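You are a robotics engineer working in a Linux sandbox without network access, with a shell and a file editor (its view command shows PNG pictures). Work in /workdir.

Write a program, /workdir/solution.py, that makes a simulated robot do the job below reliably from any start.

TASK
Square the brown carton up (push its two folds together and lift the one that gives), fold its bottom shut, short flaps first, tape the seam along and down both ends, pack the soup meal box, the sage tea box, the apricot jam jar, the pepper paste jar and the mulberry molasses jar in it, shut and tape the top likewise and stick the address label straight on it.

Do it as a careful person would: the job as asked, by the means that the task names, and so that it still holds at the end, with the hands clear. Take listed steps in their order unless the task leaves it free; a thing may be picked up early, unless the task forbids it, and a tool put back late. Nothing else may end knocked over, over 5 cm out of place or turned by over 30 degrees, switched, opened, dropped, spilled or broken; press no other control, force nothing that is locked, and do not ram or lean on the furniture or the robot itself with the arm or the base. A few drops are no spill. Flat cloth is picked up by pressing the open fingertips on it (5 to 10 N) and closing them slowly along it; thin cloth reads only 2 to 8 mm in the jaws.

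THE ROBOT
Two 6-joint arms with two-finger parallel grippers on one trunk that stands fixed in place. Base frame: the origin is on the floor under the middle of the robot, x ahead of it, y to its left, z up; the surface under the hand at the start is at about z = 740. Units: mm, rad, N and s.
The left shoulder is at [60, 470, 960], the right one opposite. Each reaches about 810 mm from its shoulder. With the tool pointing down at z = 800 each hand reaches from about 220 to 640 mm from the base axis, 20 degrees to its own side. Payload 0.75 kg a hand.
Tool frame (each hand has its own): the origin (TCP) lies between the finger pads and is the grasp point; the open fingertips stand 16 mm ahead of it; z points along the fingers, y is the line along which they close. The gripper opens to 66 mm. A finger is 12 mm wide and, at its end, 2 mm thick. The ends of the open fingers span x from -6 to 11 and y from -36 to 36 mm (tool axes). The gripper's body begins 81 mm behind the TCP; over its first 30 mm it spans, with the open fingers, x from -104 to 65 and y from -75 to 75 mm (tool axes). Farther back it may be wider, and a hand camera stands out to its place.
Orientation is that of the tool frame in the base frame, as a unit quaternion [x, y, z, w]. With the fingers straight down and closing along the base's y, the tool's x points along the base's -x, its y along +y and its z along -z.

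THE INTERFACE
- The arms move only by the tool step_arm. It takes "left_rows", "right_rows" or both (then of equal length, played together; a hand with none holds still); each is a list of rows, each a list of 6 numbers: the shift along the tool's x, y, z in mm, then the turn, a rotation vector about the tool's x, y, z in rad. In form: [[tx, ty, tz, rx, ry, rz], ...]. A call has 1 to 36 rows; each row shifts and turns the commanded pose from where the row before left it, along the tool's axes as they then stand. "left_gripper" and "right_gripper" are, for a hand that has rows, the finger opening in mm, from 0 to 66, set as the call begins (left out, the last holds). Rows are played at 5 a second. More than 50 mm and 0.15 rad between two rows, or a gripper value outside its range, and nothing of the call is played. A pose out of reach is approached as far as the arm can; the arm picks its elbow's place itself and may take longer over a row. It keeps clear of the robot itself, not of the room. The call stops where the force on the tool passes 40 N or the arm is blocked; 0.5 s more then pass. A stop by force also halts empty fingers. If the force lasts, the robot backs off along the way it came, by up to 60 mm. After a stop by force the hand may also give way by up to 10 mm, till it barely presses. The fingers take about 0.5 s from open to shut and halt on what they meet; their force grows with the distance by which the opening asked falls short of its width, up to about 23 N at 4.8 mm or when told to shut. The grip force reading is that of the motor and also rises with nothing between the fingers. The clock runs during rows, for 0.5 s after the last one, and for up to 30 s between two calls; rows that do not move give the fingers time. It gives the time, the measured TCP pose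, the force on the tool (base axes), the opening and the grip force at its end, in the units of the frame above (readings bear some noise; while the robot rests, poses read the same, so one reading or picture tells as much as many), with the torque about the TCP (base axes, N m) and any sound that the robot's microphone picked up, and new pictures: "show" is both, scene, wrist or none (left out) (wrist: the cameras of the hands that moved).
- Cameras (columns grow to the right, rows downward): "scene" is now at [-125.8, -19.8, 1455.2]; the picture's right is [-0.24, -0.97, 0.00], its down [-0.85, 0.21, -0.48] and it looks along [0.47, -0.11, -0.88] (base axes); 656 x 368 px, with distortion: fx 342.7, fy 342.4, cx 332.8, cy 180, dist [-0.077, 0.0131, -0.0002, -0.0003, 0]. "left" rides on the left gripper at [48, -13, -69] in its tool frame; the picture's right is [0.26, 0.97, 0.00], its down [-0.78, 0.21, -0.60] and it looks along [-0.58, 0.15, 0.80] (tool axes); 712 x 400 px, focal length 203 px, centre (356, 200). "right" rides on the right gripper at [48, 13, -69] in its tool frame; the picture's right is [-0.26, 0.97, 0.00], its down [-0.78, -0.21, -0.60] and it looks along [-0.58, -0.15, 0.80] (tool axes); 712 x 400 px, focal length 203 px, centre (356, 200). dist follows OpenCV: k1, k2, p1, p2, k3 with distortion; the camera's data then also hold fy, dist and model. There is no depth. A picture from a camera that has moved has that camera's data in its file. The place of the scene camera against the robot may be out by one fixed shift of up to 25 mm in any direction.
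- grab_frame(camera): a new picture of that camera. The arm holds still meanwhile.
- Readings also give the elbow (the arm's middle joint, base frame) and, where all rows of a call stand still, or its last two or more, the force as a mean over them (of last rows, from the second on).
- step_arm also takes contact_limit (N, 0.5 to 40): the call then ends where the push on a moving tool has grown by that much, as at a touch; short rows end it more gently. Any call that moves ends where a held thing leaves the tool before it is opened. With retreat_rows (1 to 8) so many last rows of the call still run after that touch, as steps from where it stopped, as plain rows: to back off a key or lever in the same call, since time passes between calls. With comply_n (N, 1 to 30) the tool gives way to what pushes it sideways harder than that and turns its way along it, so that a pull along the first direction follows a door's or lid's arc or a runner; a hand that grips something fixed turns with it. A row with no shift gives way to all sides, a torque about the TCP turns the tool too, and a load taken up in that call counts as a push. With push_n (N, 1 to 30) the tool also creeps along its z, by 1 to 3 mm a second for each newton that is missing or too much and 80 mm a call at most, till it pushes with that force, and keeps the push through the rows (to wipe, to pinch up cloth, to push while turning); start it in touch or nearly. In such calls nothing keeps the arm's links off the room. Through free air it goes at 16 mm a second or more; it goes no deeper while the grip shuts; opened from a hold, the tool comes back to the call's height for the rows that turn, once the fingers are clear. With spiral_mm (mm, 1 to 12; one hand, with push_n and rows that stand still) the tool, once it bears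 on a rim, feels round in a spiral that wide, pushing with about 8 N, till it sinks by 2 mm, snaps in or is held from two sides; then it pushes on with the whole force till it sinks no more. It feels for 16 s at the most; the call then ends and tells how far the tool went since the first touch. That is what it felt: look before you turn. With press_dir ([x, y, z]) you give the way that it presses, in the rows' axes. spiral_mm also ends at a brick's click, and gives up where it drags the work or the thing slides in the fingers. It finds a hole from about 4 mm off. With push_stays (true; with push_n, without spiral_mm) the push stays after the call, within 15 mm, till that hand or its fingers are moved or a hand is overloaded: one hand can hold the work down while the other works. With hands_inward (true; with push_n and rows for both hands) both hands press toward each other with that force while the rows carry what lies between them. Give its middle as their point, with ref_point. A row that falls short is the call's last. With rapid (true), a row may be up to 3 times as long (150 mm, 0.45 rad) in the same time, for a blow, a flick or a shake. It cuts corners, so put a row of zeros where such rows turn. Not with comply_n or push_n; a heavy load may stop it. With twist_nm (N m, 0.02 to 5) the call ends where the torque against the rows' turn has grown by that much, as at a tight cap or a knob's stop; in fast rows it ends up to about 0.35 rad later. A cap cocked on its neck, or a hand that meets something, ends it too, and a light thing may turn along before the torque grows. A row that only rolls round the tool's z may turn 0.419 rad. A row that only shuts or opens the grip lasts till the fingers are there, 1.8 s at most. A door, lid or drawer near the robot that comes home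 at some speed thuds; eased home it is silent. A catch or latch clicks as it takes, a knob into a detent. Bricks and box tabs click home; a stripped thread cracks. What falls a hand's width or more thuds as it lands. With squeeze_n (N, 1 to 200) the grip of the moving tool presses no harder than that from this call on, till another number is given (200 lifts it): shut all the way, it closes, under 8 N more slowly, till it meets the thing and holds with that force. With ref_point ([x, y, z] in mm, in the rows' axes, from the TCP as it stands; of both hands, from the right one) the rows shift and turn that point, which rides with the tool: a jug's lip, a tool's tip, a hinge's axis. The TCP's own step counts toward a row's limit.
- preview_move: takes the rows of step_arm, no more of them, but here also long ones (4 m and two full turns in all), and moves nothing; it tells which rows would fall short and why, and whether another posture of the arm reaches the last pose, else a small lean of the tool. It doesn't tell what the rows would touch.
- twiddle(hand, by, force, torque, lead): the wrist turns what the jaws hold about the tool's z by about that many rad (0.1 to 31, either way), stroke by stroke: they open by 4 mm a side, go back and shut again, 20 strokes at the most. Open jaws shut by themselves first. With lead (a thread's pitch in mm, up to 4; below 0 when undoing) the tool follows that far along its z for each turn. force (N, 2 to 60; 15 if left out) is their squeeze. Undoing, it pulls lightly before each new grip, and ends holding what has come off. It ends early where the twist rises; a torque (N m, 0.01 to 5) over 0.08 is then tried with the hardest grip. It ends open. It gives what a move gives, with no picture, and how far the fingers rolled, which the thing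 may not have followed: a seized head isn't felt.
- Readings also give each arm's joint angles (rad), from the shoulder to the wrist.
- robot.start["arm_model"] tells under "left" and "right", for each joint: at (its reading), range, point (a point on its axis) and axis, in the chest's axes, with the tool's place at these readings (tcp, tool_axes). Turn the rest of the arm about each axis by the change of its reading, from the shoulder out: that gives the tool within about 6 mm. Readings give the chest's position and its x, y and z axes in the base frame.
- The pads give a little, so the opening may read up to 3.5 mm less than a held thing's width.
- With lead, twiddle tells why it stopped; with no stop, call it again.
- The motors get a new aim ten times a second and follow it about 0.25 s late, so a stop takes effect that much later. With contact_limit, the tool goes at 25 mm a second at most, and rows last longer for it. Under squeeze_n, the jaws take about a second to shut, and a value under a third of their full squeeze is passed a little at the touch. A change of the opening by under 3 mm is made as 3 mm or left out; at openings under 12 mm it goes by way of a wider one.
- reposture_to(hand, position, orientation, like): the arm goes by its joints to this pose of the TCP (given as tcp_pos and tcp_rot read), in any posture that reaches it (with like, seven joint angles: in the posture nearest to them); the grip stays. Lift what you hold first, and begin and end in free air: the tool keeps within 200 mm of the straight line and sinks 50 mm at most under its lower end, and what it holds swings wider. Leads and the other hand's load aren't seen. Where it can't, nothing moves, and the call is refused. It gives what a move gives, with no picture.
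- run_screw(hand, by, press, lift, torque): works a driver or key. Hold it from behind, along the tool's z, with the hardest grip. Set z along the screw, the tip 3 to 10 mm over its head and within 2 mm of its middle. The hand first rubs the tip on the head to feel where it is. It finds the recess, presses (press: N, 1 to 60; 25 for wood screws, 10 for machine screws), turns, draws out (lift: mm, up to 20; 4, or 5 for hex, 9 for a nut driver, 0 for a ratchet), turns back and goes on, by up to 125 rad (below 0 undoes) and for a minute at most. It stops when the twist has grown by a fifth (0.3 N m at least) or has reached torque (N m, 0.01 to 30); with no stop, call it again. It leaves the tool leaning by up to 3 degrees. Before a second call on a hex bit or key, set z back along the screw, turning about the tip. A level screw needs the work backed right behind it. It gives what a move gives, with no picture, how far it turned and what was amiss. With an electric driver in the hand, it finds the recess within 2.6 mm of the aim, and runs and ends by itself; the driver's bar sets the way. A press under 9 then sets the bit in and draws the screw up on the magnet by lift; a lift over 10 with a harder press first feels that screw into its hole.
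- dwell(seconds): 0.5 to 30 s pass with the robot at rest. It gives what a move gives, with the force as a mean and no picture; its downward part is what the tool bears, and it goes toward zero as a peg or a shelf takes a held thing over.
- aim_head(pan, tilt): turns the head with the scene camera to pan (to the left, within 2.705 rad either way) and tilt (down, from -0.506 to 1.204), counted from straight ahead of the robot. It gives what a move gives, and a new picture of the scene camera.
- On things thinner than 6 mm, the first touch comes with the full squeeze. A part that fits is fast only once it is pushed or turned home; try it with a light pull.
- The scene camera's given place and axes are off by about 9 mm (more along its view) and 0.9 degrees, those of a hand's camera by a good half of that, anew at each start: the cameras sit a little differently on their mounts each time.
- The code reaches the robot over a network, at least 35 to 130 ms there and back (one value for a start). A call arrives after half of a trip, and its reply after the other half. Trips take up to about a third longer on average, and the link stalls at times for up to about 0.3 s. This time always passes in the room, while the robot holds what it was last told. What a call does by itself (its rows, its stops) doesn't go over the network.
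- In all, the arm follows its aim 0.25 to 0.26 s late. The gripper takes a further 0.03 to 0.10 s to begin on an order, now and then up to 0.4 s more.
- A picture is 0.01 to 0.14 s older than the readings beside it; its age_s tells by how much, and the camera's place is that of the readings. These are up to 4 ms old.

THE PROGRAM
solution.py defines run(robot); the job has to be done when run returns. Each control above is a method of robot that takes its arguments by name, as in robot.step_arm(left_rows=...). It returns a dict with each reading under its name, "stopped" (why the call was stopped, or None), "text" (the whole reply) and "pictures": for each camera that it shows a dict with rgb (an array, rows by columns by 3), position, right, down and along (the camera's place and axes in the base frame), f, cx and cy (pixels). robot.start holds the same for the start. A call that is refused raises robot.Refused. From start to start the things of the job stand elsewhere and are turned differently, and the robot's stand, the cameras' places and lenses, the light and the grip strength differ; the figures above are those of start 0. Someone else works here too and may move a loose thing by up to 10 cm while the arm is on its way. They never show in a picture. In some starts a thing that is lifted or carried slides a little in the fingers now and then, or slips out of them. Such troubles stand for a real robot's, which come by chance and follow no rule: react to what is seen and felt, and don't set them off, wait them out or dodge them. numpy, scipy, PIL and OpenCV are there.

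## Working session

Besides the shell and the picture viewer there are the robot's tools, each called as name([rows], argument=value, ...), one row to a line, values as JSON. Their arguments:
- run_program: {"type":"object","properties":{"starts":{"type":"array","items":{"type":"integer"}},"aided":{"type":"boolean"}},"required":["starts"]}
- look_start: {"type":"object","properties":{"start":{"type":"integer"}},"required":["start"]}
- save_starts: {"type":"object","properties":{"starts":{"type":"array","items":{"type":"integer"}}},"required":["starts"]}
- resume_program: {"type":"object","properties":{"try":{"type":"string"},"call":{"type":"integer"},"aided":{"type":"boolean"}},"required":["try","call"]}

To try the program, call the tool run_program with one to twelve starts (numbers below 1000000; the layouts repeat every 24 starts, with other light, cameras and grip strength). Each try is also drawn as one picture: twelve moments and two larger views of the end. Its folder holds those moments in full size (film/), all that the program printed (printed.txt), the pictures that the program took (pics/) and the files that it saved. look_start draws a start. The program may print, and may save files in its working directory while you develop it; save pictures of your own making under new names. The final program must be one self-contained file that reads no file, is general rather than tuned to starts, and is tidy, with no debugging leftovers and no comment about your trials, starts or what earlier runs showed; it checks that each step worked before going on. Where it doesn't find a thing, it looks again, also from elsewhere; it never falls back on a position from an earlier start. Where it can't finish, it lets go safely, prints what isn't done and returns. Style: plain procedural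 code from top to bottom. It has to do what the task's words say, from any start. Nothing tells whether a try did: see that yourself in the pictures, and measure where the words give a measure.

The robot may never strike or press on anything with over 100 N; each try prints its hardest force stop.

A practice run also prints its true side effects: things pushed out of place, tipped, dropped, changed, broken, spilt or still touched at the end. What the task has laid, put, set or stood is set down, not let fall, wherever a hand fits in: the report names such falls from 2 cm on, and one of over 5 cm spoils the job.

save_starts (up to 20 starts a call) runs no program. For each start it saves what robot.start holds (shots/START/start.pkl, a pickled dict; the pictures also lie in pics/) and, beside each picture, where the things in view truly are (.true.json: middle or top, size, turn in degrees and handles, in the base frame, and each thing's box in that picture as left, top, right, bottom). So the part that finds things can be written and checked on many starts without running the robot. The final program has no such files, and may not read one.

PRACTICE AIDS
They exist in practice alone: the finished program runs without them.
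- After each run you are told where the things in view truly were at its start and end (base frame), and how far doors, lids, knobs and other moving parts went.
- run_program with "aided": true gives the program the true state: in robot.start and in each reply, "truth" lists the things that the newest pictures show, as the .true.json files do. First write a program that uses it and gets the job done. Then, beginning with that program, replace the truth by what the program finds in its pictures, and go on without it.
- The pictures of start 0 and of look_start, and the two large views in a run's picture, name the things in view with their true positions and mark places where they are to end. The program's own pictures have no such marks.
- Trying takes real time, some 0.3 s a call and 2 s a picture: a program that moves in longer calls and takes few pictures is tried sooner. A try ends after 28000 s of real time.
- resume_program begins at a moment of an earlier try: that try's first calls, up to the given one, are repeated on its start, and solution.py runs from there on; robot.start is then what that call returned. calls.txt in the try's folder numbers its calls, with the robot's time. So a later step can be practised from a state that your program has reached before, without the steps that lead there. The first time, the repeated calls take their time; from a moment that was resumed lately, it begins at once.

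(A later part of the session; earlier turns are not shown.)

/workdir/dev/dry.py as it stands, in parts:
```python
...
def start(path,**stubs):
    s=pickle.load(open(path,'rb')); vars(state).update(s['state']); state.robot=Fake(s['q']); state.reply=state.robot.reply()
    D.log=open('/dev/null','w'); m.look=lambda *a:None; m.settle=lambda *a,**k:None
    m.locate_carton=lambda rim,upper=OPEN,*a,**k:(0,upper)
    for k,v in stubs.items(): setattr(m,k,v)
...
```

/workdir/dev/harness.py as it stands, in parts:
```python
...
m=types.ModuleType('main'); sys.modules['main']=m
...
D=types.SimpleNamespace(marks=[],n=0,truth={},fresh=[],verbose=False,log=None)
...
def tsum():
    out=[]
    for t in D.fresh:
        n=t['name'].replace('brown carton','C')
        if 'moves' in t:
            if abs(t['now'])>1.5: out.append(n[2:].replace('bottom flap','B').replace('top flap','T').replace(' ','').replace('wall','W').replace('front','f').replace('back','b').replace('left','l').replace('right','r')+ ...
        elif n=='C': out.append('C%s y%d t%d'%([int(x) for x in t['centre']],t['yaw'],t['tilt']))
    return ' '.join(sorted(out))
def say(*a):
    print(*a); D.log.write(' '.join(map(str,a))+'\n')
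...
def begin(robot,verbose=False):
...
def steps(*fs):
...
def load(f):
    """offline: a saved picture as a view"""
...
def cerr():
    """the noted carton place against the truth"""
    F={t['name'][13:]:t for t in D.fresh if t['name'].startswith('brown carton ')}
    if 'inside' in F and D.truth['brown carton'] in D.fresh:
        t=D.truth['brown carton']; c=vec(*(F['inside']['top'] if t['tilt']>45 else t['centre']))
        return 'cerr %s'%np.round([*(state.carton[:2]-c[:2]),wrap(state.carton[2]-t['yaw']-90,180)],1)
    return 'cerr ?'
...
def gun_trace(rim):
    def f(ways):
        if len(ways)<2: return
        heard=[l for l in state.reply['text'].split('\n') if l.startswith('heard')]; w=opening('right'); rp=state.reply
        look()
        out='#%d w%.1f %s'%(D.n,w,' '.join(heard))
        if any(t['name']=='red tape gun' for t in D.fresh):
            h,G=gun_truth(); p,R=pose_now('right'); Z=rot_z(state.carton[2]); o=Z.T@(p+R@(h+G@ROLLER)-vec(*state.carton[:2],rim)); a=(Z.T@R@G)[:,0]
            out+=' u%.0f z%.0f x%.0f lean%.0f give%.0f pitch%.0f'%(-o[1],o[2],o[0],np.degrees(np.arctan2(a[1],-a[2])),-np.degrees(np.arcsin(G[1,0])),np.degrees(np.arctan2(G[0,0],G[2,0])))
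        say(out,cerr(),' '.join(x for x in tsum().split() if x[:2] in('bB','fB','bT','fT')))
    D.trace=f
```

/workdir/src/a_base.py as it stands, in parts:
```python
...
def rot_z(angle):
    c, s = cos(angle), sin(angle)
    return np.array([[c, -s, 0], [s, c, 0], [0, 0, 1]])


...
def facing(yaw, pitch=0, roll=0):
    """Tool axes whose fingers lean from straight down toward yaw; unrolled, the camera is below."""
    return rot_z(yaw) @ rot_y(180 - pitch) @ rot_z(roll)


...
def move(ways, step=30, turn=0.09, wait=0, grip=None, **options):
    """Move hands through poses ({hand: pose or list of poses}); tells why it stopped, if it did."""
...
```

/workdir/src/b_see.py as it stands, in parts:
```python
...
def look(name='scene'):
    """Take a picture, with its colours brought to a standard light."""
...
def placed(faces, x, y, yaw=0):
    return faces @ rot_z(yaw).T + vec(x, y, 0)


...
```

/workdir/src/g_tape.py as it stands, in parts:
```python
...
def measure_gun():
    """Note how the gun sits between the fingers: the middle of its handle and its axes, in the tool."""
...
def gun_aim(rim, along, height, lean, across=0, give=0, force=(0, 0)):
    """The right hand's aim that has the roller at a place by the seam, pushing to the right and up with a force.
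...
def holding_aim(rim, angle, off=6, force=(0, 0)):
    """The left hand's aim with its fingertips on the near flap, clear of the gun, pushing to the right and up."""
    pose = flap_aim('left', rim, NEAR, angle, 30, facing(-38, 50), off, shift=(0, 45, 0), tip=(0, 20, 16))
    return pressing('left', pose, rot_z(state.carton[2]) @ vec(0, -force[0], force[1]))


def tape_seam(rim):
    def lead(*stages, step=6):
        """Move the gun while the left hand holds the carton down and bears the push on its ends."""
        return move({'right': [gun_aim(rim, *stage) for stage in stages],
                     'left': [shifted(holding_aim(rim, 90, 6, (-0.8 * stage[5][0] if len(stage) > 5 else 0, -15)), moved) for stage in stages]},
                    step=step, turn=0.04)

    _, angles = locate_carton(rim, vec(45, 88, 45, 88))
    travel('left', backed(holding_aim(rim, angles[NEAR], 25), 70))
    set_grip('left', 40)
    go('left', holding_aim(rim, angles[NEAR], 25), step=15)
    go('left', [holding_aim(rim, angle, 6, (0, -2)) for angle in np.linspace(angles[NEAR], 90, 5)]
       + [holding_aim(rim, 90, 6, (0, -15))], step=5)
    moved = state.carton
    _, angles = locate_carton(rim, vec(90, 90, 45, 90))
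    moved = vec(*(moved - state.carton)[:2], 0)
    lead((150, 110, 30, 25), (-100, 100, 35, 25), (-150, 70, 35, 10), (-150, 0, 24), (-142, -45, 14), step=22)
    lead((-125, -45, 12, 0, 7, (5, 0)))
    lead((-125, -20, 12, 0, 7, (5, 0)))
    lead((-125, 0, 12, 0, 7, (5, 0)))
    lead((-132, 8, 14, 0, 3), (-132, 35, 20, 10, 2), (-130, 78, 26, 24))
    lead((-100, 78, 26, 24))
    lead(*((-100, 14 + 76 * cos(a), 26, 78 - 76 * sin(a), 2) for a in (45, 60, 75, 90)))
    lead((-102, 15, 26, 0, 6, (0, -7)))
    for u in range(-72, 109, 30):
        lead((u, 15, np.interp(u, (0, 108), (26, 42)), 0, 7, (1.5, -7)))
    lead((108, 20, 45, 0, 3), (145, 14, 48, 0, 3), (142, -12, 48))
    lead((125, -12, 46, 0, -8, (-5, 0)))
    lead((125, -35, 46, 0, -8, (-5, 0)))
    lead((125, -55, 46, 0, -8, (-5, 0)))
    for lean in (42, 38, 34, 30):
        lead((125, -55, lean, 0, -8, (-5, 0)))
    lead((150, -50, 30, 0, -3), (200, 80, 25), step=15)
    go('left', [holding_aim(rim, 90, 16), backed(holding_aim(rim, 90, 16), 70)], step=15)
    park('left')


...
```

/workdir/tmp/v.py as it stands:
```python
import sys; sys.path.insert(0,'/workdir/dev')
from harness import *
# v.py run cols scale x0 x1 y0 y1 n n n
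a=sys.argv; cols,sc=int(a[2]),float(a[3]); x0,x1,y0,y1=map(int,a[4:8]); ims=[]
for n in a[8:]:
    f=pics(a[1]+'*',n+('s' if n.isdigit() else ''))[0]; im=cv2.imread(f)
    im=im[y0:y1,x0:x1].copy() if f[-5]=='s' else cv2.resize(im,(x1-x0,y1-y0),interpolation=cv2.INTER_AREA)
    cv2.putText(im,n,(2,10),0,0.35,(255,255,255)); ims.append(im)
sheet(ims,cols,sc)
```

View /workdir/tmp/m.png

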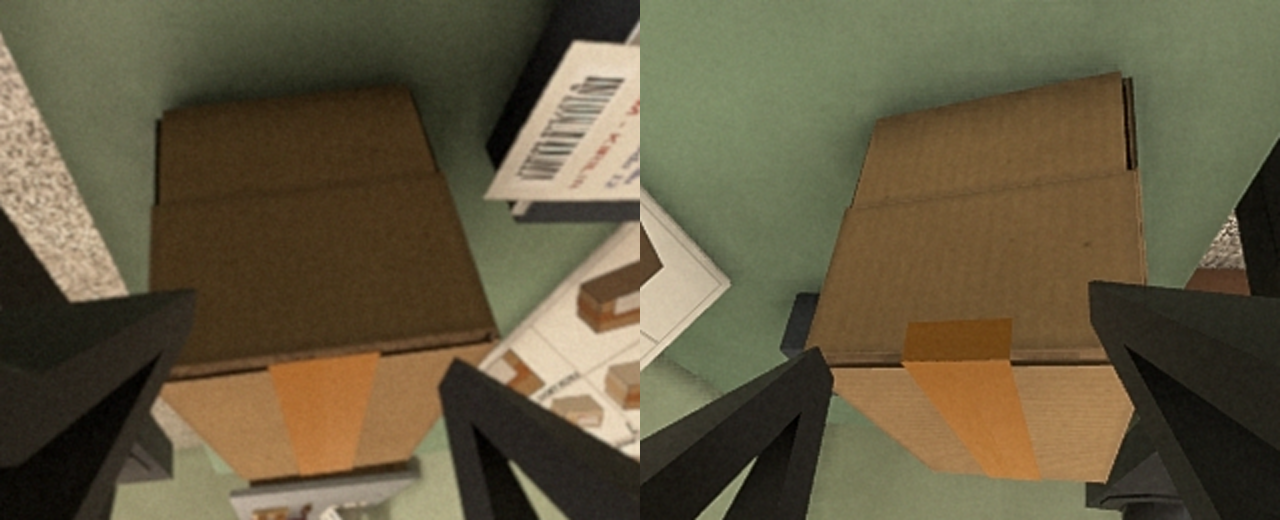

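```bash
cd /workdir; python3 - <<'E'
import pickle,glob,numpy as np
for f in sorted(glob.glob('runs/094*/im/*s.pkl')):
    r=pickle.load(open(f,'rb'))['read']; print(f[-8:-5],np.round(r['right_ft_force']),np.round(r['right_ft_torque'],2).tolist(),r['right_finger_force'],'L',np.round(r['left_ft_force']))
E
grep -h "heard" runs/094*/log.txt | cut -c1-20,100-140 | head -20; python3 tmp/v.py 094 3 3.5 230 340 60 200 271 273 277; cp tmp/m.png tmp/a.png; python3 tmp/v.py 094 3 3.5 370 480 60 200 303 305 307; python3 -c "
import cv2,numpy as np
cv2.imwrite('tmp/m.png',np.vstack([cv2.imread('tmp/a.png'),cv2.imread('tmp/m.png')]))"
```

```text
263 [ 6. -1.  1.] [-0.02, -0.04, 0.13] 22.9 L [-1.  0. -1.]
268 [ 3. -1. -1.] [-0.06, 0.01, 0.04] 22.9 L [-0. -0. 21.]
271 [-4. -9. -9.] [-0.1, 0.02, 0.11] 22.6 L [ 1. -5. 15.]
273 [ -5.  -3. -10.] [1.44, -0.1, -0.01] 23.1 L [ 0. -2. 18.]
275 [ -6.  -5. -12.] [1.4, -0.01, -0.04] 22.6 L [-0. -3. 18.]
277 [ -6.  -5. -12.] [1.29, 0.0, -0.02] 23.5 L [-0. -3. 19.]
279 [-1.  0. -8.] [-0.21, -0.05, -0.05] 23.3 L [-0.  0. 12.]
281 [7. 8. 4.] [-0.4, 0.09, -0.08] 22.9 L [ 0.  0. 11.]
283 [5. 5. 4.] [-0.13, 0.05, -0.01] 23.0 L [ 0.  2. 12.]
285 [-3. -4.  4.] [0.48, -0.09, 0.1] 22.5 L [ 0.  0. 11.]
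287 [3. 5. 9.] [0.61, -0.08, -0.01] 22.9 L [ 2. -7. 15.]
289 [2. 5. 6.] [0.5, -0.19, -0.14] 23.2 L [ 1. -5. 14.]
291 [3. 4. 8.] [0.58, -0.19, -0.08] 22.7 L [ 1. -5. 14.]
293 [3. 4. 9.] [0.58, 0.04, -0.03] 23.2 L [ 0. -4. 15.]
295 [3. 2. 7.] [0.81, -0.24, -0.16] 22.5 L [ 0. -4. 14.]
297 [4. 2. 9.] [0.91, -0.11, -0.13] 23.4 L [-0. -3. 14.]
299 [0. 2. 9.] [1.12, -0.21, -0.1] 22.9 L [ 0. -2. 14.]
301 [ 0.  0. -2.] [-0.5, 0.19, -0.01] 23.3 L [ 1. -2. 12.]
303 [ 5. -8. -3.] [-1.3, 0.01, -0.1] 22.7 L [ 0.  1. 10.]
305 [ 0. -5. -1.] [-0.79, -0.04, -0.08] 22.6 L [ 0.  1. 11.]
307 [ 0. -4. -1.] [-0.86, -0.01, -0.03] 22.2 L [-0. -0. 11.]
309 [-1. -4. -6.] [-0.71, 0.05, 0.21] 23.2 L [-1.  0. 11.]
311 [ 0. -6. -7.] [-0.97, -0.04, 0.12] 23.1 L [ 1.  1. 11.]
313 [ 0. -6. -7.] [-1.0, -0.09, 0.05] 23.5 L [ 0. -0. 10.]
315 [ 1. -6. -6.] [-0.83, -0.01, 0.1] 22.6 L [ 1.  0. 10.]
317 [-5.  2. -9.] [-0.18, -0.04, 0.08] 22.9 L [ 1. -5. 16.]
322 [-3.  1. -8.] [-0.16, -0.02, 0.08] 23.0 L [ 3. -0.  2.]
#284 tape_seam.lead 
#285 w22.0 heard: ri
#286 tape_seam.lead 
#287 w22.7 heard: ri
#288 tape_seam.lead 
#289 w22.7 heard: ri
#290 tape_seam.lead 
#291 w22.7 heard: ri
#292 tape_seam.lead 
#293 w22.7 heard: ri
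#294 tape_seam.lead 
#295 w22.7 heard: ri
#296 tape_seam.lead p
#297 w23.0 heard: ri
#298 tape_seam.lead 
#299 w23.0 heard: ri
#302 tape_seam.lead 
#303 w23.0 heard: ri
#308 tape_seam.lead 
#309 w23.0 heard: sn
```

View /workdir/tmp/m.png

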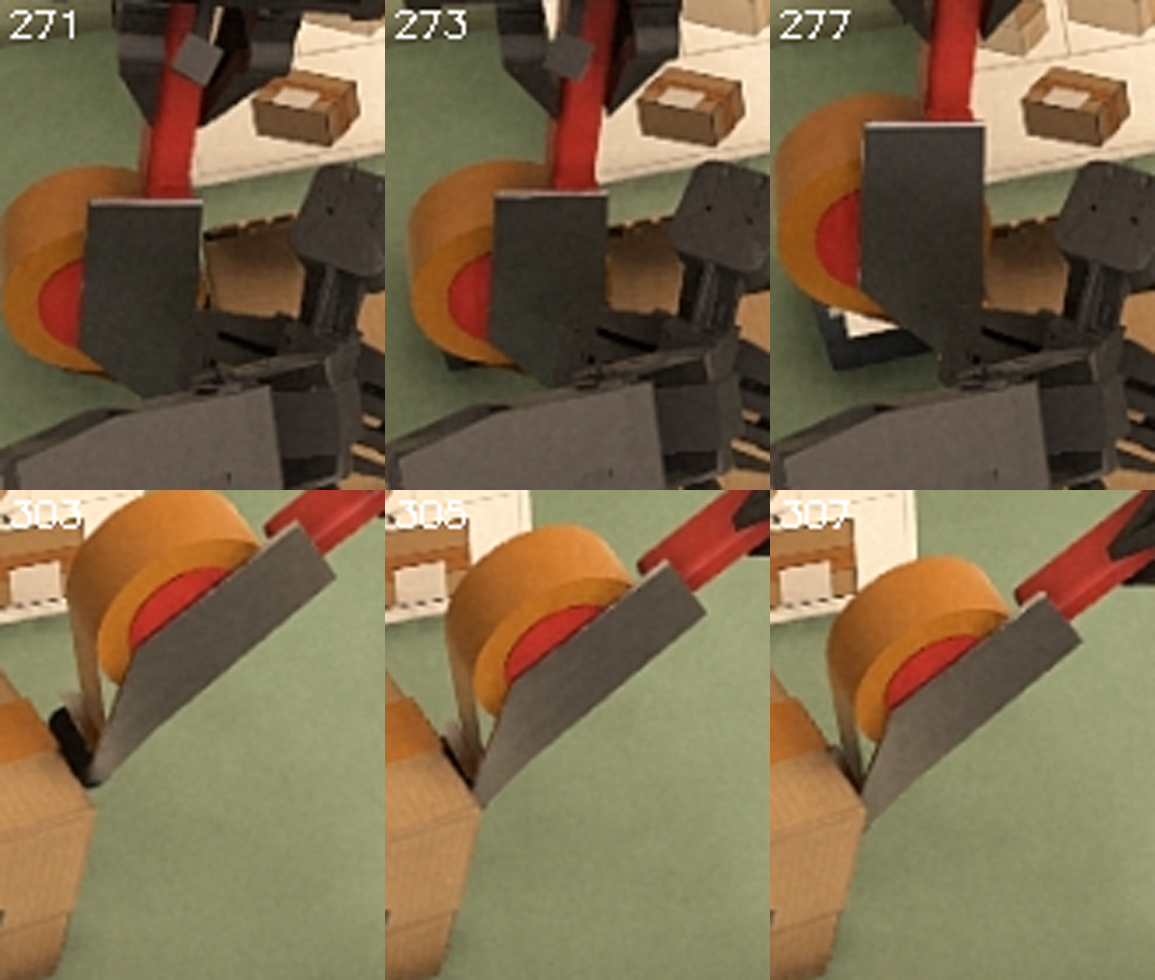

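```bash
cd /workdir; python3 - <<'E'
s=open('/workdir/src/g_tape.py').read()
a=s.index("    lead((150, 110"); b=s.index("    go('left', [holding_aim(rim, 90, 16)")
s=s[:a]+'''    lead((150, 110, 30, 25), (-100, 100, 35, 25), (-150, 70, 35, 10), (-150, 0, 22), (-142, -40, 6), step=22)
    lead((-125, -40, 4, 0, 6, (4.5, 0)))
    lead((-125, -20, 4, 0, 6, (4.5, 0)))
    lead((-125, -4, 5, 0, 6, (4.5, 0)))
    lead((-134, 4, 10, 0, 2), (-134, 35, 20, 10), (-130, 78, 26, 24))
    lead((-106, 78, 26, 24))
    lead(*((-106, 14 + 76 * cos(a), 26, 78 - 76 * sin(a)) for a in (45, 60, 75, 90)))
    lead((-106, 15, 26, 0, 3, (0, -7)))
    for u in (-70, 0, 108):
        lead((u, 15, np.interp(u, (0, 108), (26, 44)), 0, 6, (1.5, -7)))
    lead((108, 20, 48, 0, 2), (142, 14, 55), (140, -15, 55))
    lead((125, -15, 55, 0, -6, (-4.5, 0)))
    lead((125, -35, 55, 0, -6, (-4.5, 0)))
    lead((125, -55, 55, 0, -6, (-4.5, 0)))
    for lean in (50, 46, 42, 38):
        lead((125, -55, lean, 0, -6, (-4.5, 0)))
    lead((150, -50, 38, 0, -3), (200, 80, 25), step=15)
'''+s[b:]
s=s.replace("else 0, -15))","else 0, -22))").replace("(0, -15))]","(0, -22))]")
open('/workdir/src/g_tape.py','w').write(s)
s=open('/workdir/dev/harness.py').read()
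s=s.replace("out='#%d w%.1f %s'%(D.n,w,' '.join(heard))","out='#%d T%.2f L%.0f %s'%(D.n,rp['right_ft_torque'][0],rp['left_ft_force'][2],' '.join(heard))")
s=s.replace("""' '.join(x for x in tsum().split() if x[:2] in('bB','fB','bT','fT')))""","""' '.join(tsum().split()[:4]) if 'C[' in tsum() else '')""").replace("say(out,cerr(),","say(out,")
open('/workdir/dev/harness.py','w').write(s)
E
cat > solution.py <<'E'
import sys; sys.path.insert(0,'/workdir/dev')
from harness import *
def probe():
    go('right',(vec(380,-480,1200),facing(0,16))); measure_gun()
def run(robot):
    begin(robot); steps(probe); gun_trace(BOTTOM_RIM); steps((tape_seam,BOTTOM_RIM)); D.trace=None
    steps(put_gun_back,(locate_carton,BOTTOM_RIM,SHUT),(end_view,'left',BOTTOM_RIM),(end_view,'right',BOTTOM_RIM))
E
cat > tmp/d1.py <<'E'
import sys; sys.path.insert(0,'/workdir/dev')
from dry import *
for c in ((357,-182,0),(375,-200,5),(345,-185,-5)):
    start('/workdir/runs/093_start0/st/0262.pkl'); state.carton=vec(*c); run((tape_seam,BOTTOM_RIM))
E
python3 tmp/d1.py
```

```text
FAILED tape_seam Trouble("a place is out of the right arm's reach") [('tape_seam', 102), ('lead', 87), ('gun_aim', 75), ('pressing', 199)]
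7 calls tape_seam left reach 546 room 0.45 clear 43 | tape_seam right reach 605 room 0.17 clear 262
FAILED tape_seam Trouble("a place is out of the right arm's reach") [('tape_seam', 103), ('lead', 87), ('gun_aim', 75), ('pressing', 199)]
8 calls tape_seam left reach 583 room 0.28 clear 43 | tape_seam right reach 602 room 0.20 clear 254
FAILED tape_seam Trouble("a place is out of the right arm's reach") [('tape_seam', 101), ('lead', 87), ('gun_aim', 75), ('pressing', 199)]
6 calls tape_seam left reach 532 room 0.50 clear 45 | tape_seam right reach 593 room 0.37 clear 262
```

resume_program(try="092_start0", call=259, aided=true)

```text
start 0: the program ran to its end; ended at 490 s after 33 calls; force stops 0; side effects: none; picture: runs/096_start0/film.png
truly, at the start (base frame, mm): brown carton middle [395.0, -225.0, 742.0], turned -90.0 degrees; soup meal box middle [424.0, 32.0, 754.0], turned -46.0 degrees; brown carton inside top [350.0, -225.0, 818.0], turned -90.0 degrees; sage tea box middle [385.0, 181.0, 753.0], turned 118.0 degrees; apricot jam jar middle [268.0, 204.0, 770.0], turned 156.0 degrees; pepper paste jar middle [531.0, 94.0, 770.0], turned 77.0 degrees; mulberry molasses jar middle [290.0, 120.0, 770.0], turned -90.0 degrees; address label middle [520.0, -15.0, 815.0], turned -90.0 degrees; brown carton left bottom flap middle [310.0, -190.0, 748.0], turned to 0.0 degrees (shut 90.0, open 0.0); brown carton left wall middle [395.0, -190.0, 748.0], turned to 2.0 degrees (shut 90.0, open 0.0); brown carton front bottom flap middle [306.0, -225.0, 742.0], turned to 0.0 degrees (shut 90.0, open 0.0); brown carton left top flap middle [480.0, -190.0, 748.0], turned to 0.0 degrees (shut 90.0, open 0.0); brown carton front top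 flap middle [484.0, -225.0, 742.0], turned to 0.0 degrees (shut 90.0, open 0.0); label feeder middle [546.0, -15.0, 777.0], turned -90.0 degrees; brown carton back bottom flap middle [306.0, -375.0, 751.0], turned to 0.0 degrees (shut 90.0, open 0.0); brown carton back wall middle [395.0, -375.0, 751.0], turned to 178.0 degrees (shut 90.0, open 0.0)
truly, at the end (base frame, mm): brown carton middle [259.0, -210.0, 866.0], turned -119.0 degrees; soup meal box middle [440.0, 211.0, 754.0], turned 60.0 degrees; sage tea box middle [537.0, 342.0, 753.0], turned 90.0 degrees; apricot jam jar middle [396.0, 345.0, 770.0], turned 126.0 degrees; pepper paste jar middle [335.0, 252.0, 770.0], turned 122.0 degrees; mulberry molasses jar middle [277.0, 343.0, 770.0], turned -30.0 degrees; address label middle [520.0, -15.0, 815.0], turned -90.0 degrees; brown carton right bottom flap middle [289.0, -316.0, 914.0], turned to 88.6 degrees (shut 90.0, open 0.0); brown carton right wall middle [269.0, -348.0, 866.0], turned to 87.4 degrees (shut 90.0, open 0.0); brown carton back bottom flap middle [366.0, -278.0, 945.0], turned to 43.9 degrees (shut 90.0, open 0.0); brown carton front bottom flap middle [285.0, -225.0, 940.0], turned to 52.8 degrees (shut 90.0, open 0.0); brown carton right top flap middle [269.0, -348.0, 782.0], turned to -0.0 degrees (shut 90.0, open 0.0); brown carton back wall middle [389.0, -291.0, 866.0], turned to 92.6 degrees (shut 90.0, open 0.0); red tape gun middle [422.0, -604.0, 769.0], turned 9.0 degrees; brown carton left bottom flap middle [359.0, -186.0, 914.0], turned to 88.8 degrees (shut 90.0, open 0.0); brown carton back top flap middle [389.0, -291.0, 778.0], turned to 1.2 degrees (shut 90.0, open 0.0)
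truly, parts that move: brown carton left bottom flap turns from 90 (shut) to 0 (open) degrees: 0 at the start, 0 to 90 on the way, 88.8 at the end; brown carton left wall turns from 90 (shut) to 0 (open) degrees: 2 at the start, 2 to 89.9 on the way, 87.4 at the end; brown carton front bottom flap turns from 90 (shut) to 0 (open) degrees: 0 at the start, 0 to 90.3 on the way, 52.8 at the end; brown carton left top flap turns from 90 (shut) to 0 (open) degrees: 0 at the start, 0 to 0 on the way, 0 at the end; brown carton front top flap turns from 90 (shut) to 0 (open) degrees: 0 at the start, -3.6 to 1.5 on the way, -1.2 at the end; brown carton back bottom flap turns from 90 (shut) to 0 (open) degrees: 0 at the start, 0 to 44.9 on the way, 43.9 at the end; brown carton back wall turns from 90 (shut) to 0 (open) degrees: 178 at the start, 90.1 to 178 on the way, 92.6 at the end; brown carton right bottom flap turns from 90 (shut) to 0 (open) degrees: 88.1 at the start, 88.1 to 90 on the way, 88.6 at the end
probe 262
#271 T-0.05 L24  u-141 z-40 x-8 lean5 give1 pitch15 C[279, -180, 866] y-91
#273 T0.94 L26  u-125 z-41 x-7 lean5 give-7 pitch16 C[279, -180, 866] y-91
FAILED tape_seam Trouble("a place is out of the right arm's reach") [('tape_seam', 102), ('lead', 87), ('gun_aim', 75), ('pressing', 199)]
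probe 262 | failed 273
probe 262 | failed 273 | put_gun_back 280 | _loc 281 | end_view 287 | end_view 292
```

```bash
cd /workdir; W=170 ./lg 096 | sed -n '8,20p'; python3 - <<'E'
import cv2,glob,numpy as np
fs=sorted(glob.glob('/workdir/runs/096*/im/*l.png'))
cv2.imwrite('tmp/m.png',np.hstack([cv2.resize(cv2.imread(f)[0:260,200:520],None,fx=1.5,fy=1.5,interpolation=cv2.INTER_CUBIC) for f in fs]))
E
```

```text
#269 lead l[285 -141 936] F[1 -7 24] w40 r[344 -71 1134] F[-6 -8 -10] w22
#270 lead l[285 -140 935] F[2 -7 24] w40 r[344 -30 1109] F[-6 -12 -11] w22 lag [-4 0 0] [6 -15 66] => C[279, -180, 866] y-91 t90 bB43 fB90 lB90 rB90
#271 T-0.05 L24 u-141 z-40 x-8 lean5 give1 pitch15 C[279, -180, 866] y-91
#272 lead l[288 -139 935] F[0 -3 26] w40 r[347 -42 1109] F[-5 -6 -9] w23 lag [-9 7 2] [3 -18 68] => C[279, -180, 866] y-91 t90 bB43 fB90 lB90 rB90
#273 T0.94 L26 u-125 z-41 x-7 lean5 give-7 pitch16 C[279, -180, 866] y-91
FAILED tape_seam Trouble("a place is out of the right arm's reach") [('tape_seam', 102), ('lead', 87), ('gun_aim', 75), ('pressing', 199)]
== failed: call 273 => C[279, -180, 866] y-91 t90 bB43 fB90 lB90 rB90
#275 put_gun_back r[590 -590 1030] F[0 0 -1] w22 lag [-1 0 -2]
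#276 put_gun_back r[346 -633 821] F[1 0 2] w22
#277 put_gun_back r[341 -635 769] F[-5 2 2] w22 lag [2 0 1]
#279 put_gun_back r[311 -641 888] F[-1 0 -4] w66 lag [2 -1 4]
== put_gun_back: call 280 => C[253, -220, 866] y-117 t90 bB43 fB55 fT-3 lB88 rB88
 carton [332. -267. -27.] skew -2 [90. 90. 89. 90.] cerr [11.2 -11.6 0.3]
```

View /workdir/tmp/m.png

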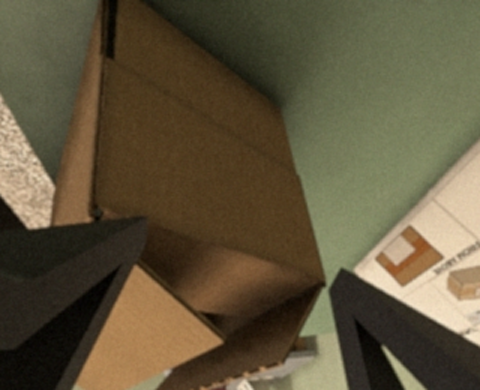

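```bash
cd /workdir; cat > solution.py <<'E'
import sys; sys.path.insert(0,'/workdir/dev')
from harness import *
def probe():
    rim=BOTTOM_RIM; hold=state.aim['left']
    def lead(*st): move({'right':gun_aim(rim,*st),'left':hold},step=6,turn=.04)
    for f in (5.5,6.5,7.5,8.5): lead(-125,-40,5,0,6,(f,0))
    lead(-125,-20,8,0,6,(8.5,0)); lead(-125,-4,9,0,6,(8.5,0))
def run(robot):
    begin(robot); gun_trace(BOTTOM_RIM); steps(probe)
E
cat > tmp/d1.py <<'E'
import sys; sys.path.insert(0,'/workdir/dev'); sys.path.insert(0,'/workdir')
from dry import *
import solution
start('/workdir/runs/096_start0/st/0273.pkl'); run(solution.probe)
E
python3 tmp/d1.py
```

```text
6 calls move left reach 531 room 0.49 clear 53 | move right reach 602 room 0.21 clear 270
```

resume_program(try="096_start0", call=273, aided=true)

```text
start 0: the program ran to its end; ended at 460 s after 12 calls; force stops 0; side effects: pc carton is still touched; pc carton front bottom is still touched; pc gun is still touched; picture: runs/097_start0/film.png
truly, at the start (base frame, mm): brown carton middle [395.0, -225.0, 742.0], turned -90.0 degrees; soup meal box middle [424.0, 32.0, 754.0], turned -46.0 degrees; brown carton inside top [350.0, -225.0, 818.0], turned -90.0 degrees; sage tea box middle [385.0, 181.0, 753.0], turned 118.0 degrees; apricot jam jar middle [268.0, 204.0, 770.0], turned 156.0 degrees; pepper paste jar middle [531.0, 94.0, 770.0], turned 77.0 degrees; mulberry molasses jar middle [290.0, 120.0, 770.0], turned -90.0 degrees; address label middle [520.0, -15.0, 815.0], turned -90.0 degrees; brown carton left bottom flap middle [310.0, -190.0, 748.0], turned to 0.0 degrees (shut 90.0, open 0.0); brown carton left wall middle [395.0, -190.0, 748.0], turned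 to 2.0 degrees (shut 90.0, open 0.0); brown carton front bottom flap middle [306.0, -225.0, 742.0], turned to 0.0 degrees (shut 90.0, open 0.0); brown carton left top flap middle [480.0, -190.0, 748.0], turned to 0.0 degrees (shut 90.0, open 0.0); brown carton front top flap middle [484.0, -225.0, 742.0], turned to 0.0 degrees (shut 90.0, open 0.0); label feeder middle [546.0, -15.0, 777.0], turned -90.0 degrees; brown carton back bottom flap middle [306.0, -375.0, 751.0], turned to 0.0 degrees (shut 90.0, open 0.0); brown carton back wall middle [395.0, -375.0, 751.0], turned to 178.0 degrees (shut 90.0, open 0.0)
truly, at the end (base frame, mm): brown carton middle [280.0, -181.0, 866.0], turned -91.0 degrees; soup meal box middle [440.0, 211.0, 754.0], turned 60.0 degrees; brown carton inside top [356.0, -182.0, 911.0], turned -91.0 degrees; sage tea box middle [537.0, 342.0, 753.0], turned 90.0 degrees; apricot jam jar middle [396.0, 345.0, 770.0], turned 126.0 degrees; pepper paste jar middle [335.0, 252.0, 770.0], turned 122.0 degrees; mulberry molasses jar middle [277.0, 343.0, 770.0], turned -30.0 degrees; address label middle [520.0, -15.0, 815.0], turned -90.0 degrees; brown carton front bottom flap middle [318.0, -181.0, 917.0], turned to 90.3 degrees (shut 90.0, open 0.0); brown carton left bottom flap middle [358.0, -108.0, 913.0], turned to 90.0 degrees (shut 90.0, open 0.0); red tape gun middle [357.0, -29.0, 1055.0], turned 93.0 degrees; brown carton left wall middle [358.0, -70.0, 866.0], turned to 89.8 degrees (shut 90.0, open 0.0); brown carton back bottom flap middle [407.0, -183.0, 945.0], turned to 43.9 degrees (shut 90.0, open 0.0); brown carton right bottom flap middle [355.0, -256.0, 913.0], turned to 90.0 degrees (shut 90.0, open 0.0); brown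 carton front top flap middle [279.0, -181.0, 778.0], turned to -0.6 degrees (shut 90.0, open 0.0); brown carton back wall middle [433.0, -183.0, 866.0], turned to 90.2 degrees (shut 90.0, open 0.0)
truly, parts that move: brown carton left bottom flap turns from 90 (shut) to 0 (open) degrees: 0 at the start, 0 to 90 on the way, 90 at the end; brown carton left wall turns from 90 (shut) to 0 (open) degrees: 2 at the start, 2 to 89.9 on the way, 89.8 at the end; brown carton front bottom flap turns from 90 (shut) to 0 (open) degrees: 0 at the start, 0 to 90.3 on the way, 90.3 at the end; brown carton left top flap turns from 90 (shut) to 0 (open) degrees: 0 at the start, 0 to 0 on the way, 0 at the end; brown carton front top flap turns from 90 (shut) to 0 (open) degrees: 0 at the start, -0.6 to 1.5 on the way, -0.6 at the end; brown carton back bottom flap turns from 90 (shut) to 0 (open) degrees: 0 at the start, 0 to 44.9 on the way, 43.9 at the end; brown carton back wall turns from 90 (shut) to 0 (open) degrees: 178 at the start, 90.1 to 178 on the way, 90.2 at the end; brown carton right bottom flap turns from 90 (shut) to 0 (open) degrees: 88.1 at the start, 88.1 to 90 on the way, 90 at the end
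#275 T0.80 L25  u-123 z-41 x-7 lean5 give-6 pitch16 C[279, -180, 866] y-91
#277 T1.33 L25  u-125 z-41 x-6 lean5 give-6 pitch15 C[280, -180, 866] y-91
#279 T1.98 L25  u-124 z-36 x-5 lean5 give-6 pitch15 C[280, -180, 866] y-91
#281 T2.12 L26  u-124 z-39 x-4 lean5 give-7 pitch15 C[280, -181, 866] y-91
#283 T1.63 L26  u-123 z-22 x-4 lean8 give-7 pitch15 C[280, -181, 866] y-91
#285 T1.66 L25  u-126 z-7 x-4 lean10 give-7 pitch16 C[280, -181, 866] y-91
probe 285
```

```bash
cd /workdir; cat > solution.py <<'E'
import sys; sys.path.insert(0,'/workdir/dev')
from harness import *
def probe():
    rim=BOTTOM_RIM; hold=state.aim['left']
    def lead(tw,*st):
        p,R=gun_aim(rim,*st); c=placed(vec(0,125,rim-40),*state.carton)
        move({'right':(c+rot_z(tw)@(p-c),rot_z(tw)@R),'left':hold},step=6,turn=.04)
    for tw in (0,3,6,-3,-6): 
        lead(tw,-125,-40,8,0,6,(6,0)); m.look('right')
def run(robot):
    begin(robot); gun_trace(BOTTOM_RIM); steps(probe)
E
python3 tmp/d1.py
```

```text
5 calls move left reach 531 room 0.49 clear 53 | move right reach 599 room 0.25 clear 264
```

resume_program(try="096_start0", call=273, aided=true)

```text
start 0: the program ran to its end; ended at 466 s after 20 calls; force stops 0; side effects: pc carton is still touched; pc carton front bottom is still touched; pc gun is still touched; picture: runs/098_start0/film.png
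truly, at the start (base frame, mm): brown carton middle [395.0, -225.0, 742.0], turned -90.0 degrees; soup meal box middle [424.0, 32.0, 754.0], turned -46.0 degrees; brown carton inside top [350.0, -225.0, 818.0], turned -90.0 degrees; sage tea box middle [385.0, 181.0, 753.0], turned 118.0 degrees; apricot jam jar middle [268.0, 204.0, 770.0], turned 156.0 degrees; pepper paste jar middle [531.0, 94.0, 770.0], turned 77.0 degrees; mulberry molasses jar middle [290.0, 120.0, 770.0], turned -90.0 degrees; address label middle [520.0, -15.0, 815.0], turned -90.0 degrees; brown carton left bottom flap middle [310.0, -190.0, 748.0], turned to 0.0 degrees (shut 90.0, open 0.0); brown carton left wall middle [395.0, -190.0, 748.0], turned to 2.0 degrees (shut 90.0, open 0.0); brown carton front bottom flap middle [306.0, -225.0, 742.0], turned to 0.0 degrees (shut 90.0, open 0.0); brown carton left top flap middle [480.0, -190.0, 748.0], turned to 0.0 degrees (shut 90.0, open 0.0); brown carton front top flap middle [484.0, -225.0, 742.0], turned to 0.0 degrees (shut 90.0, open 0.0); label feeder middle [546.0, -15.0, 777.0], turned -90.0 degrees; brown carton back bottom flap middle [306.0, -375.0, 751.0], turned to 0.0 degrees (shut 90.0, open 0.0); brown carton back wall middle [395.0, -375.0, 751.0], turned to 178.0 degrees (shut 90.0, open 0.0)
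truly, at the end (base frame, mm): brown carton middle [280.0, -181.0, 866.0], turned -91.0 degrees; soup meal box middle [440.0, 211.0, 754.0], turned 60.0 degrees; brown carton inside top [356.0, -182.0, 911.0], turned -91.0 degrees; sage tea box middle [537.0, 342.0, 753.0], turned 90.0 degrees; pepper paste jar middle [335.0, 252.0, 770.0], turned 122.0 degrees; mulberry molasses jar middle [277.0, 343.0, 770.0], turned -30.0 degrees; address label middle [520.0, -15.0, 815.0], turned -90.0 degrees; brown carton front bottom flap middle [318.0, -181.0, 917.0], turned to 90.3 degrees (shut 90.0, open 0.0); brown carton left bottom flap middle [358.0, -108.0, 913.0], turned to 90.0 degrees (shut 90.0, open 0.0); red tape gun middle [359.0, -26.0, 1022.0], turned 87.0 degrees; brown carton left wall middle [358.0, -70.0, 866.0], turned to 89.8 degrees (shut 90.0, open 0.0); brown carton back bottom flap middle [407.0, -183.0, 945.0], turned to 43.9 degrees (shut 90.0, open 0.0); brown carton right bottom flap middle [355.0, -256.0, 913.0], turned to 90.0 degrees (shut 90.0, open 0.0); brown carton front top flap middle [279.0, -181.0, 778.0], turned to -0.6 degrees (shut 90.0, open 0.0); brown carton back wall middle [433.0, -183.0, 866.0], turned to 90.2 degrees (shut 90.0, open 0.0); brown carton left top flap middle [358.0, -70.0, 781.0], turned to 0.0 degrees (shut 90.0, open 0.0)
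truly, parts that move: brown carton left bottom flap turns from 90 (shut) to 0 (open) degrees: 0 at the start, 0 to 90 on the way, 90 at the end; brown carton left wall turns from 90 (shut) to 0 (open) degrees: 2 at the start, 2 to 89.9 on the way, 89.8 at the end; brown carton front bottom flap turns from 90 (shut) to 0 (open) degrees: 0 at the start, 0 to 90.3 on the way, 90.3 at the end; brown carton left top flap turns from 90 (shut) to 0 (open) degrees: 0 at the start, 0 to 0 on the way, 0 at the end; brown carton front top flap turns from 90 (shut) to 0 (open) degrees: 0 at the start, -0.6 to 0 on the way, -0.6 at the end; brown carton back bottom flap turns from 90 (shut) to 0 (open) degrees: 0 at the start, 0 to 43.9 on the way, 43.9 at the end; brown carton back wall turns from 90 (shut) to 0 (open) degrees: 178 at the start, 90.1 to 178 on the way, 90.2 at the end; brown carton right bottom flap turns from 90 (shut) to 0 (open) degrees: 90 at the start, 90 to 90 on the way, 90 at the end
#275 T0.99 L25  u-126 z-40 x-7 lean8 give-7 pitch15 C[279, -180, 866] y-91
#279 T0.83 L25  u-124 z-41 x-4 lean8 give-6 pitch15 C[280, -180, 866] y-91
#283 T0.92 L25  u-126 z-40 x-5 lean8 give-6 pitch16 C[280, -181, 866] y-91
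#287 T1.37 L26  u-125 z-39 x-3 lean8 give-6 pitch16 C[280, -181, 866] y-91
#291 T1.48 L25  u-126 z-39 x-4 lean8 give-6 pitch15 C[280, -181, 866] y-91
probe 293
```

```bash
cd /workdir; grep -c heard runs/098*/log.txt runs/097*/log.txt; python3 - <<'E'
import cv2,glob,numpy as np
fs=sorted(glob.glob('/workdir/runs/098*/im/*r.png'))
fs=[fs[0],fs[2],fs[4],'/workdir/runs/058_start0/im/061r.png']
cv2.imwrite('tmp/m.png',np.hstack([cv2.resize(cv2.imread(f)[0:130,265:355],None,fx=4,fy=4,interpolation=cv2.INTER_CUBIC) for f in fs]))
E
```

```text
runs/098_start0/log.txt:0
runs/097_start0/log.txt:0
```

View /workdir/tmp/m.png

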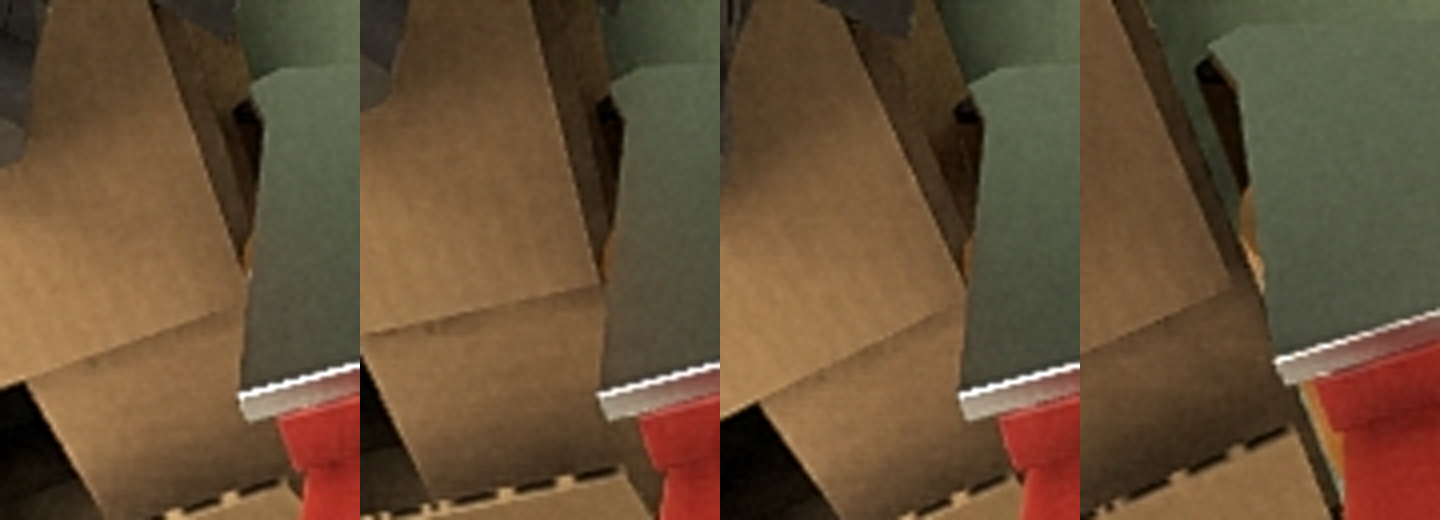

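```bash
cd /workdir; for r in 055 056 057; do echo "-- $r"; tail -n +4 runs/$r*/solution.py | cut -c1-200; cut -c1-135 runs/$r*/printed.txt; done; grep -l "rip" runs/0[0-5]*/printed.txt | xargs grep -l "heard: .*rip"
```

```text
-- 055
    begin(robot); W.nogun=False
    g=Gun(True)
    for u in (-125,-115,-108,-100,-92,-84,-76): g.go((u,-45,-6),show='scene')
    for z in (-35,-20,-5): g.go((-85,z,-6),show='scene')
resumed from /workdir/runs/049_start0/st/0064.pkl
#65 (-125, -45, -6) roller u-129 z-50 x-0 F [ 2.  4. -0.] T-0.07 TRUE u-129 z-51 x-3 lean-5 side-0 w22.0 []  C[249, -143, 865] y-106 t8
#66 (-115, -45, -6) roller u-126 z-54 x-2 F [-1. -5. -7.] T-0.21 TRUE u-126 z-55 x-4 lean-4 side-0 w22.0 []  C[249, -143, 865] y-106 t8
#67 (-108, -45, -6) roller u-124 z-54 x-1 F [-1. -6. -8.] T-0.41 TRUE u-124 z-55 x-2 lean-4 side0 w22.0 []  C[249, -143, 865] y-106 t89
#68 (-100, -45, -6) roller u-117 z-55 x-2 F [-2. -7. -8.] T-0.56 TRUE u-125 z-59 x-2 lean-2 side0 w22.0 []  C[249, -143, 865] y-106 t89
#69 (-92, -45, -6) roller u-110 z-54 x-3 F [-2. -7. -8.] T-0.55 TRUE u-125 z-59 x0 lean0 side1 w22.3 []  C[249, -143, 865] y-106 t89
#70 (-84, -45, -6) roller u-103 z-56 x-2 F [-3. -7. -8.] T-0.74 TRUE u-126 z-62 x2 lean2 side1 w22.7 []  C[249, -143, 865] y-106 t89
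#71 (-76, -45, -6) roller u-101 z-58 x0 F [ -2. -11.  -8.] T-1.11 TRUE u-124 z-64 x3 lean3 side1 w23.0 []  C[249, -143, 865] y-106 t89
#72 (-85, -35, -6) roller u-101 z-50 x-2 F [-0. -2. -8.] T-0.41 TRUE u-123 z-56 x-0 lean3 side1 w23.0 []  C[249, -143, 865] y-106 t89
#73 (-85, -20, -6) roller u-101 z-33 x-2 F [-1. -5. -9.] T-0.53 TRUE u-124 z-38 x0 lean2 side1 w23.0 []  C[249, -143, 865] y-106 t89
#74 (-85, -5, -6) roller u-101 z-16 x-2 F [ -3.  -6. -10.] T-0.50 TRUE u-126 z-22 x-1 lean3 side1 w23.0 []  C[249, -143, 865] y-106 t89
-- 056
    begin(robot); W.nogun=False
    g=Gun(False)
    g.go((-145,-40,10),(-145,50,20),(60,60,50),(85,40,82),step=20,astep=.07,show='scene')
    for z in (25,18,12,5,-5,-15): g.go((85,z,82),show='scene')
    g.go((100,-10,82),show='scene')
    g.go((100,35,82),(100,30,52),(155,25,52),(155,-40,52),step=15,astep=.07,show='scene')
    R=g.Z@ori(-80,62); P=tip(g.c+g.Z@V(0,114+85,-75),R)
    one('left',jpath('left',P),show='wrist')
    g.go((55,-45,55),step=8,show='scene')
    for u in (48,42,36,30,24,18): g.go((u,-45,55),show='scene')
    snap('left')
resumed from /workdir/runs/053_start0/st/0134.pkl
#135 (85, 40, 82) roller u82 z33 x-4 F [-1.  5. -4.] T-0.64 TRUE u87 z14 x-5 lean78 side-0 w22.3 []  C[222, -334, 866] y-97 t90
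#136 (85, 25, 82) roller u83 z24 x-3 F [-0.  2.  0.] T0.14 TRUE u84 z13 x-5 lean81 side-1 w22.0 []  C[222, -334, 866] y-97 t90
#137 (85, 18, 82) roller u84 z20 x-1 F [ 1. -1.  2.] T0.48 TRUE u86 z12 x-3 lean82 side-0 w22.0 []  C[222, -334, 866] y-97 t90
#138 (85, 12, 82) roller u85 z13 x-0 F [ 1. -1.  3.] T0.51 TRUE u85 z13 x-3 lean84 side-0 w22.0 ['heard: rip']  C[222, -334, 866] y-97 
#139 (85, 5, 82) roller u85 z8 x0 F [ 0. -0.  2.] T0.60 TRUE u83 z12 x-4 lean85 side-1 w22.0 []  C[222, -334, 866] y-97 t90
#140 (85, -5, 82) roller u84 z-3 x0 F [ 0. -2.  2.] T0.60 TRUE u81 z13 x-3 lean88 side-0 w22.7 []  C[222, -334, 866] y-97 t90
#141 (85, -15, 82) roller u83 z-8 x1 F [ 1. -2.  5.] T1.27 TRUE u80 z10 x-4 lean89 side-1 w23.0 []  C[222, -334, 866] y-97 t90
#142 (100, -10, 82) roller u94 z-8 x0 F [-1.  7.  1.] T0.40 TRUE u90 z12 x-6 lean89 side-1 w23.0 []  C[222, -334, 866] y-97 t90
#143 (155, -40, 52) roller u156 z-43 x-1 F [ 1. -1. -2.] T-0.37 TRUE u165 z-53 x-4 lean50 side-1 w22.0 []  C[222, -334, 866] y-97 t90
#144  l [ 316 -133  852] e[-5 -1  3] [0 0 0] F[-4  6  4] w66 C[222, -334, 866] y-97 t90 backB=90 backwall=90 frontB=90 frontT=1 gun[266
#145 (55, -45, 55) roller u60 z-51 x-4 F [ 2. -6. -4.] T-0.51 TRUE u74 z-67 x-6 lean51 side-1 w22.3 []  C[228, -280, 866] y-97 t90
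#146 (48, -45, 55) roller u53 z-51 x-4 F [ 2. -5. -4.] T-0.51 TRUE u67 z-67 x-5 lean51 side-0 w22.3 []  C[229, -273, 866] y-97 t90
#147 (42, -45, 55) roller u47 z-51 x-2 F [ 2. -6. -4.] T-0.48 TRUE u61 z-67 x-3 lean51 side-0 w22.3 []  C[230, -267, 866] y-97 t90
#148 (36, -45, 55) roller u41 z-52 x-3 F [ 1. -6. -4.] T-0.55 TRUE u59 z-71 x-5 lean50 side-1 w22.3 []  C[230, -265, 866] y-97 t90
#149 (30, -45, 55) roller u37 z-52 x-3 F [ 1. -6. -4.] T-0.55 TRUE u60 z-75 x-5 lean48 side-0 w22.7 []  C[230, -265, 866] y-97 t90
#150 (24, -45, 55) roller u33 z-54 x-2 F [ 2. -7. -4.] T-0.81 TRUE u58 z-77 x-3 lean47 side0 w23.0 []  C[229, -264, 866] y-96 t90
#151 (18, -45, 55) roller u30 z-55 x-0 F [ 1. -9. -3.] T-1.13 TRUE u54 z-77 x-0 lean47 side1 w23.0 []  C[224, -264, 866] y-93 t90
#152 snap left C[224, -264, 866] y-93 t90 backB=90 backT=1 backwall=90 frontB=90 gun[281, -463, 972] y83 t92 leftB=89 leftT=-1 leftwall
-- 057
    begin(robot); W.nogun=False
    g=Gun(True)
    g.go((-135,-28,-8))
    for u in (-115,-100,-90,-82,-76,-70,-64,-58,-52): g.go((u,-28,-8),show='scene')
    for z in (-18,-8,2,12): g.go((-55,z,-8),show='scene')
    snap('right')
resumed from /workdir/runs/049_start0/st/0064.pkl
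#65 (-135, -28, -8) roller u-139 z-32 x0 F [2. 3. 0.] T-0.09  w22.0 []  
#66 (-115, -28, -8) roller u-126 z-37 x-3 F [-1. -5. -8.] T-0.22 TRUE u-125 z-37 x-5 lean-7 side-0 w22.0 []  C[249, -143, 865] y-106 t8
#67 (-100, -28, -8) roller u-117 z-39 x-3 F [-1. -6. -8.] T-0.58 TRUE u-125 z-42 x-3 lean-4 side0 w22.0 []  C[249, -143, 865] y-106 t89
#68 (-90, -28, -8) roller u-108 z-39 x-2 F [-2. -7. -8.] T-0.71 TRUE u-124 z-45 x-0 lean-1 side1 w22.7 []  C[249, -143, 865] y-106 t89
#69 (-82, -28, -8) roller u-101 z-39 x-2 F [-2. -8. -8.] T-0.81 TRUE u-124 z-46 x2 lean0 side1 w23.0 ['heard: rip']  C[249, -143, 865] 
#70 (-76, -28, -8) roller u-101 z-42 x-0 F [ -2. -11.  -8.] T-1.24 TRUE u-126 z-49 x3 lean2 side1 w23.0 []  C[249, -143, 865] y-106 t89
#71 (-70, -28, -8) roller u-99 z-43 x3 F [ -3. -12.  -9.] T-1.49 TRUE u-124 z-50 x6 lean2 side1 w23.4 []  C[249, -143, 865] y-106 t89
#72 (-64, -28, -8) roller u-94 z-44 x4 F [ -2. -13.  -8.] T-1.58 TRUE u-124 z-51 x6 lean4 side1 w24.5 []  C[249, -143, 865] y-106 t89
#73 (-58, -28, -8) roller u-89 z-44 x5 F [ -2. -13.  -8.] T-1.55 TRUE u-125 z-51 x7 lean5 side1 w25.9 []  C[249, -143, 865] y-106 t89
#74 (-52, -28, -8) roller u-84 z-43 x5 F [ -1. -13.  -8.] T-1.60 TRUE u-126 z-52 x7 lean6 side1 w27.0 []  C[249, -143, 865] y-106 t89
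#75 (-55, -18, -8) roller u-83 z-35 x5 F [ -1. -10. -10.] T-1.37 TRUE u-123 z-44 x8 lean6 side2 w27.4 []  C[249, -143, 865] y-106 t89
#76 (-55, -8, -8) roller u-83 z-24 x5 F [ -1. -11. -10.] T-1.48 TRUE u-124 z-33 x6 lean6 side1 w27.4 ['heard: rip']  C[249, -143, 865] 
#77 (-55, 2, -8) roller u-83 z-13 x4 F [ -2. -11. -11.] T-1.47 TRUE u-124 z-22 x6 lean6 side1 w27.4 []  C[249, -143, 865] y-106 t89
#78 (-55, 12, -8) roller u-82 z-3 x5 F [ -2. -12. -11.] T-1.46 TRUE u-124 z-11 x6 lean6 side1 w27.4 ['heard: rip']  C[249, -143, 865] y
#79 snap right C[249, -143, 865] y-106 t89 backB=90 backwall=90 frontB=87 gun[281, -320, 1049] y-95 t91 leftB=90 leftwall=89 rightB=90 
runs/049_start0/printed.txt
runs/050_start0/printed.txt
runs/051_start0/printed.txt
runs/052_start0/printed.txt
runs/053_start0/printed.txt
runs/056_start0/printed.txt
runs/057_start0/printed.txt
runs/058_start0/printed.txt
runs/059_start0/printed.txt
```

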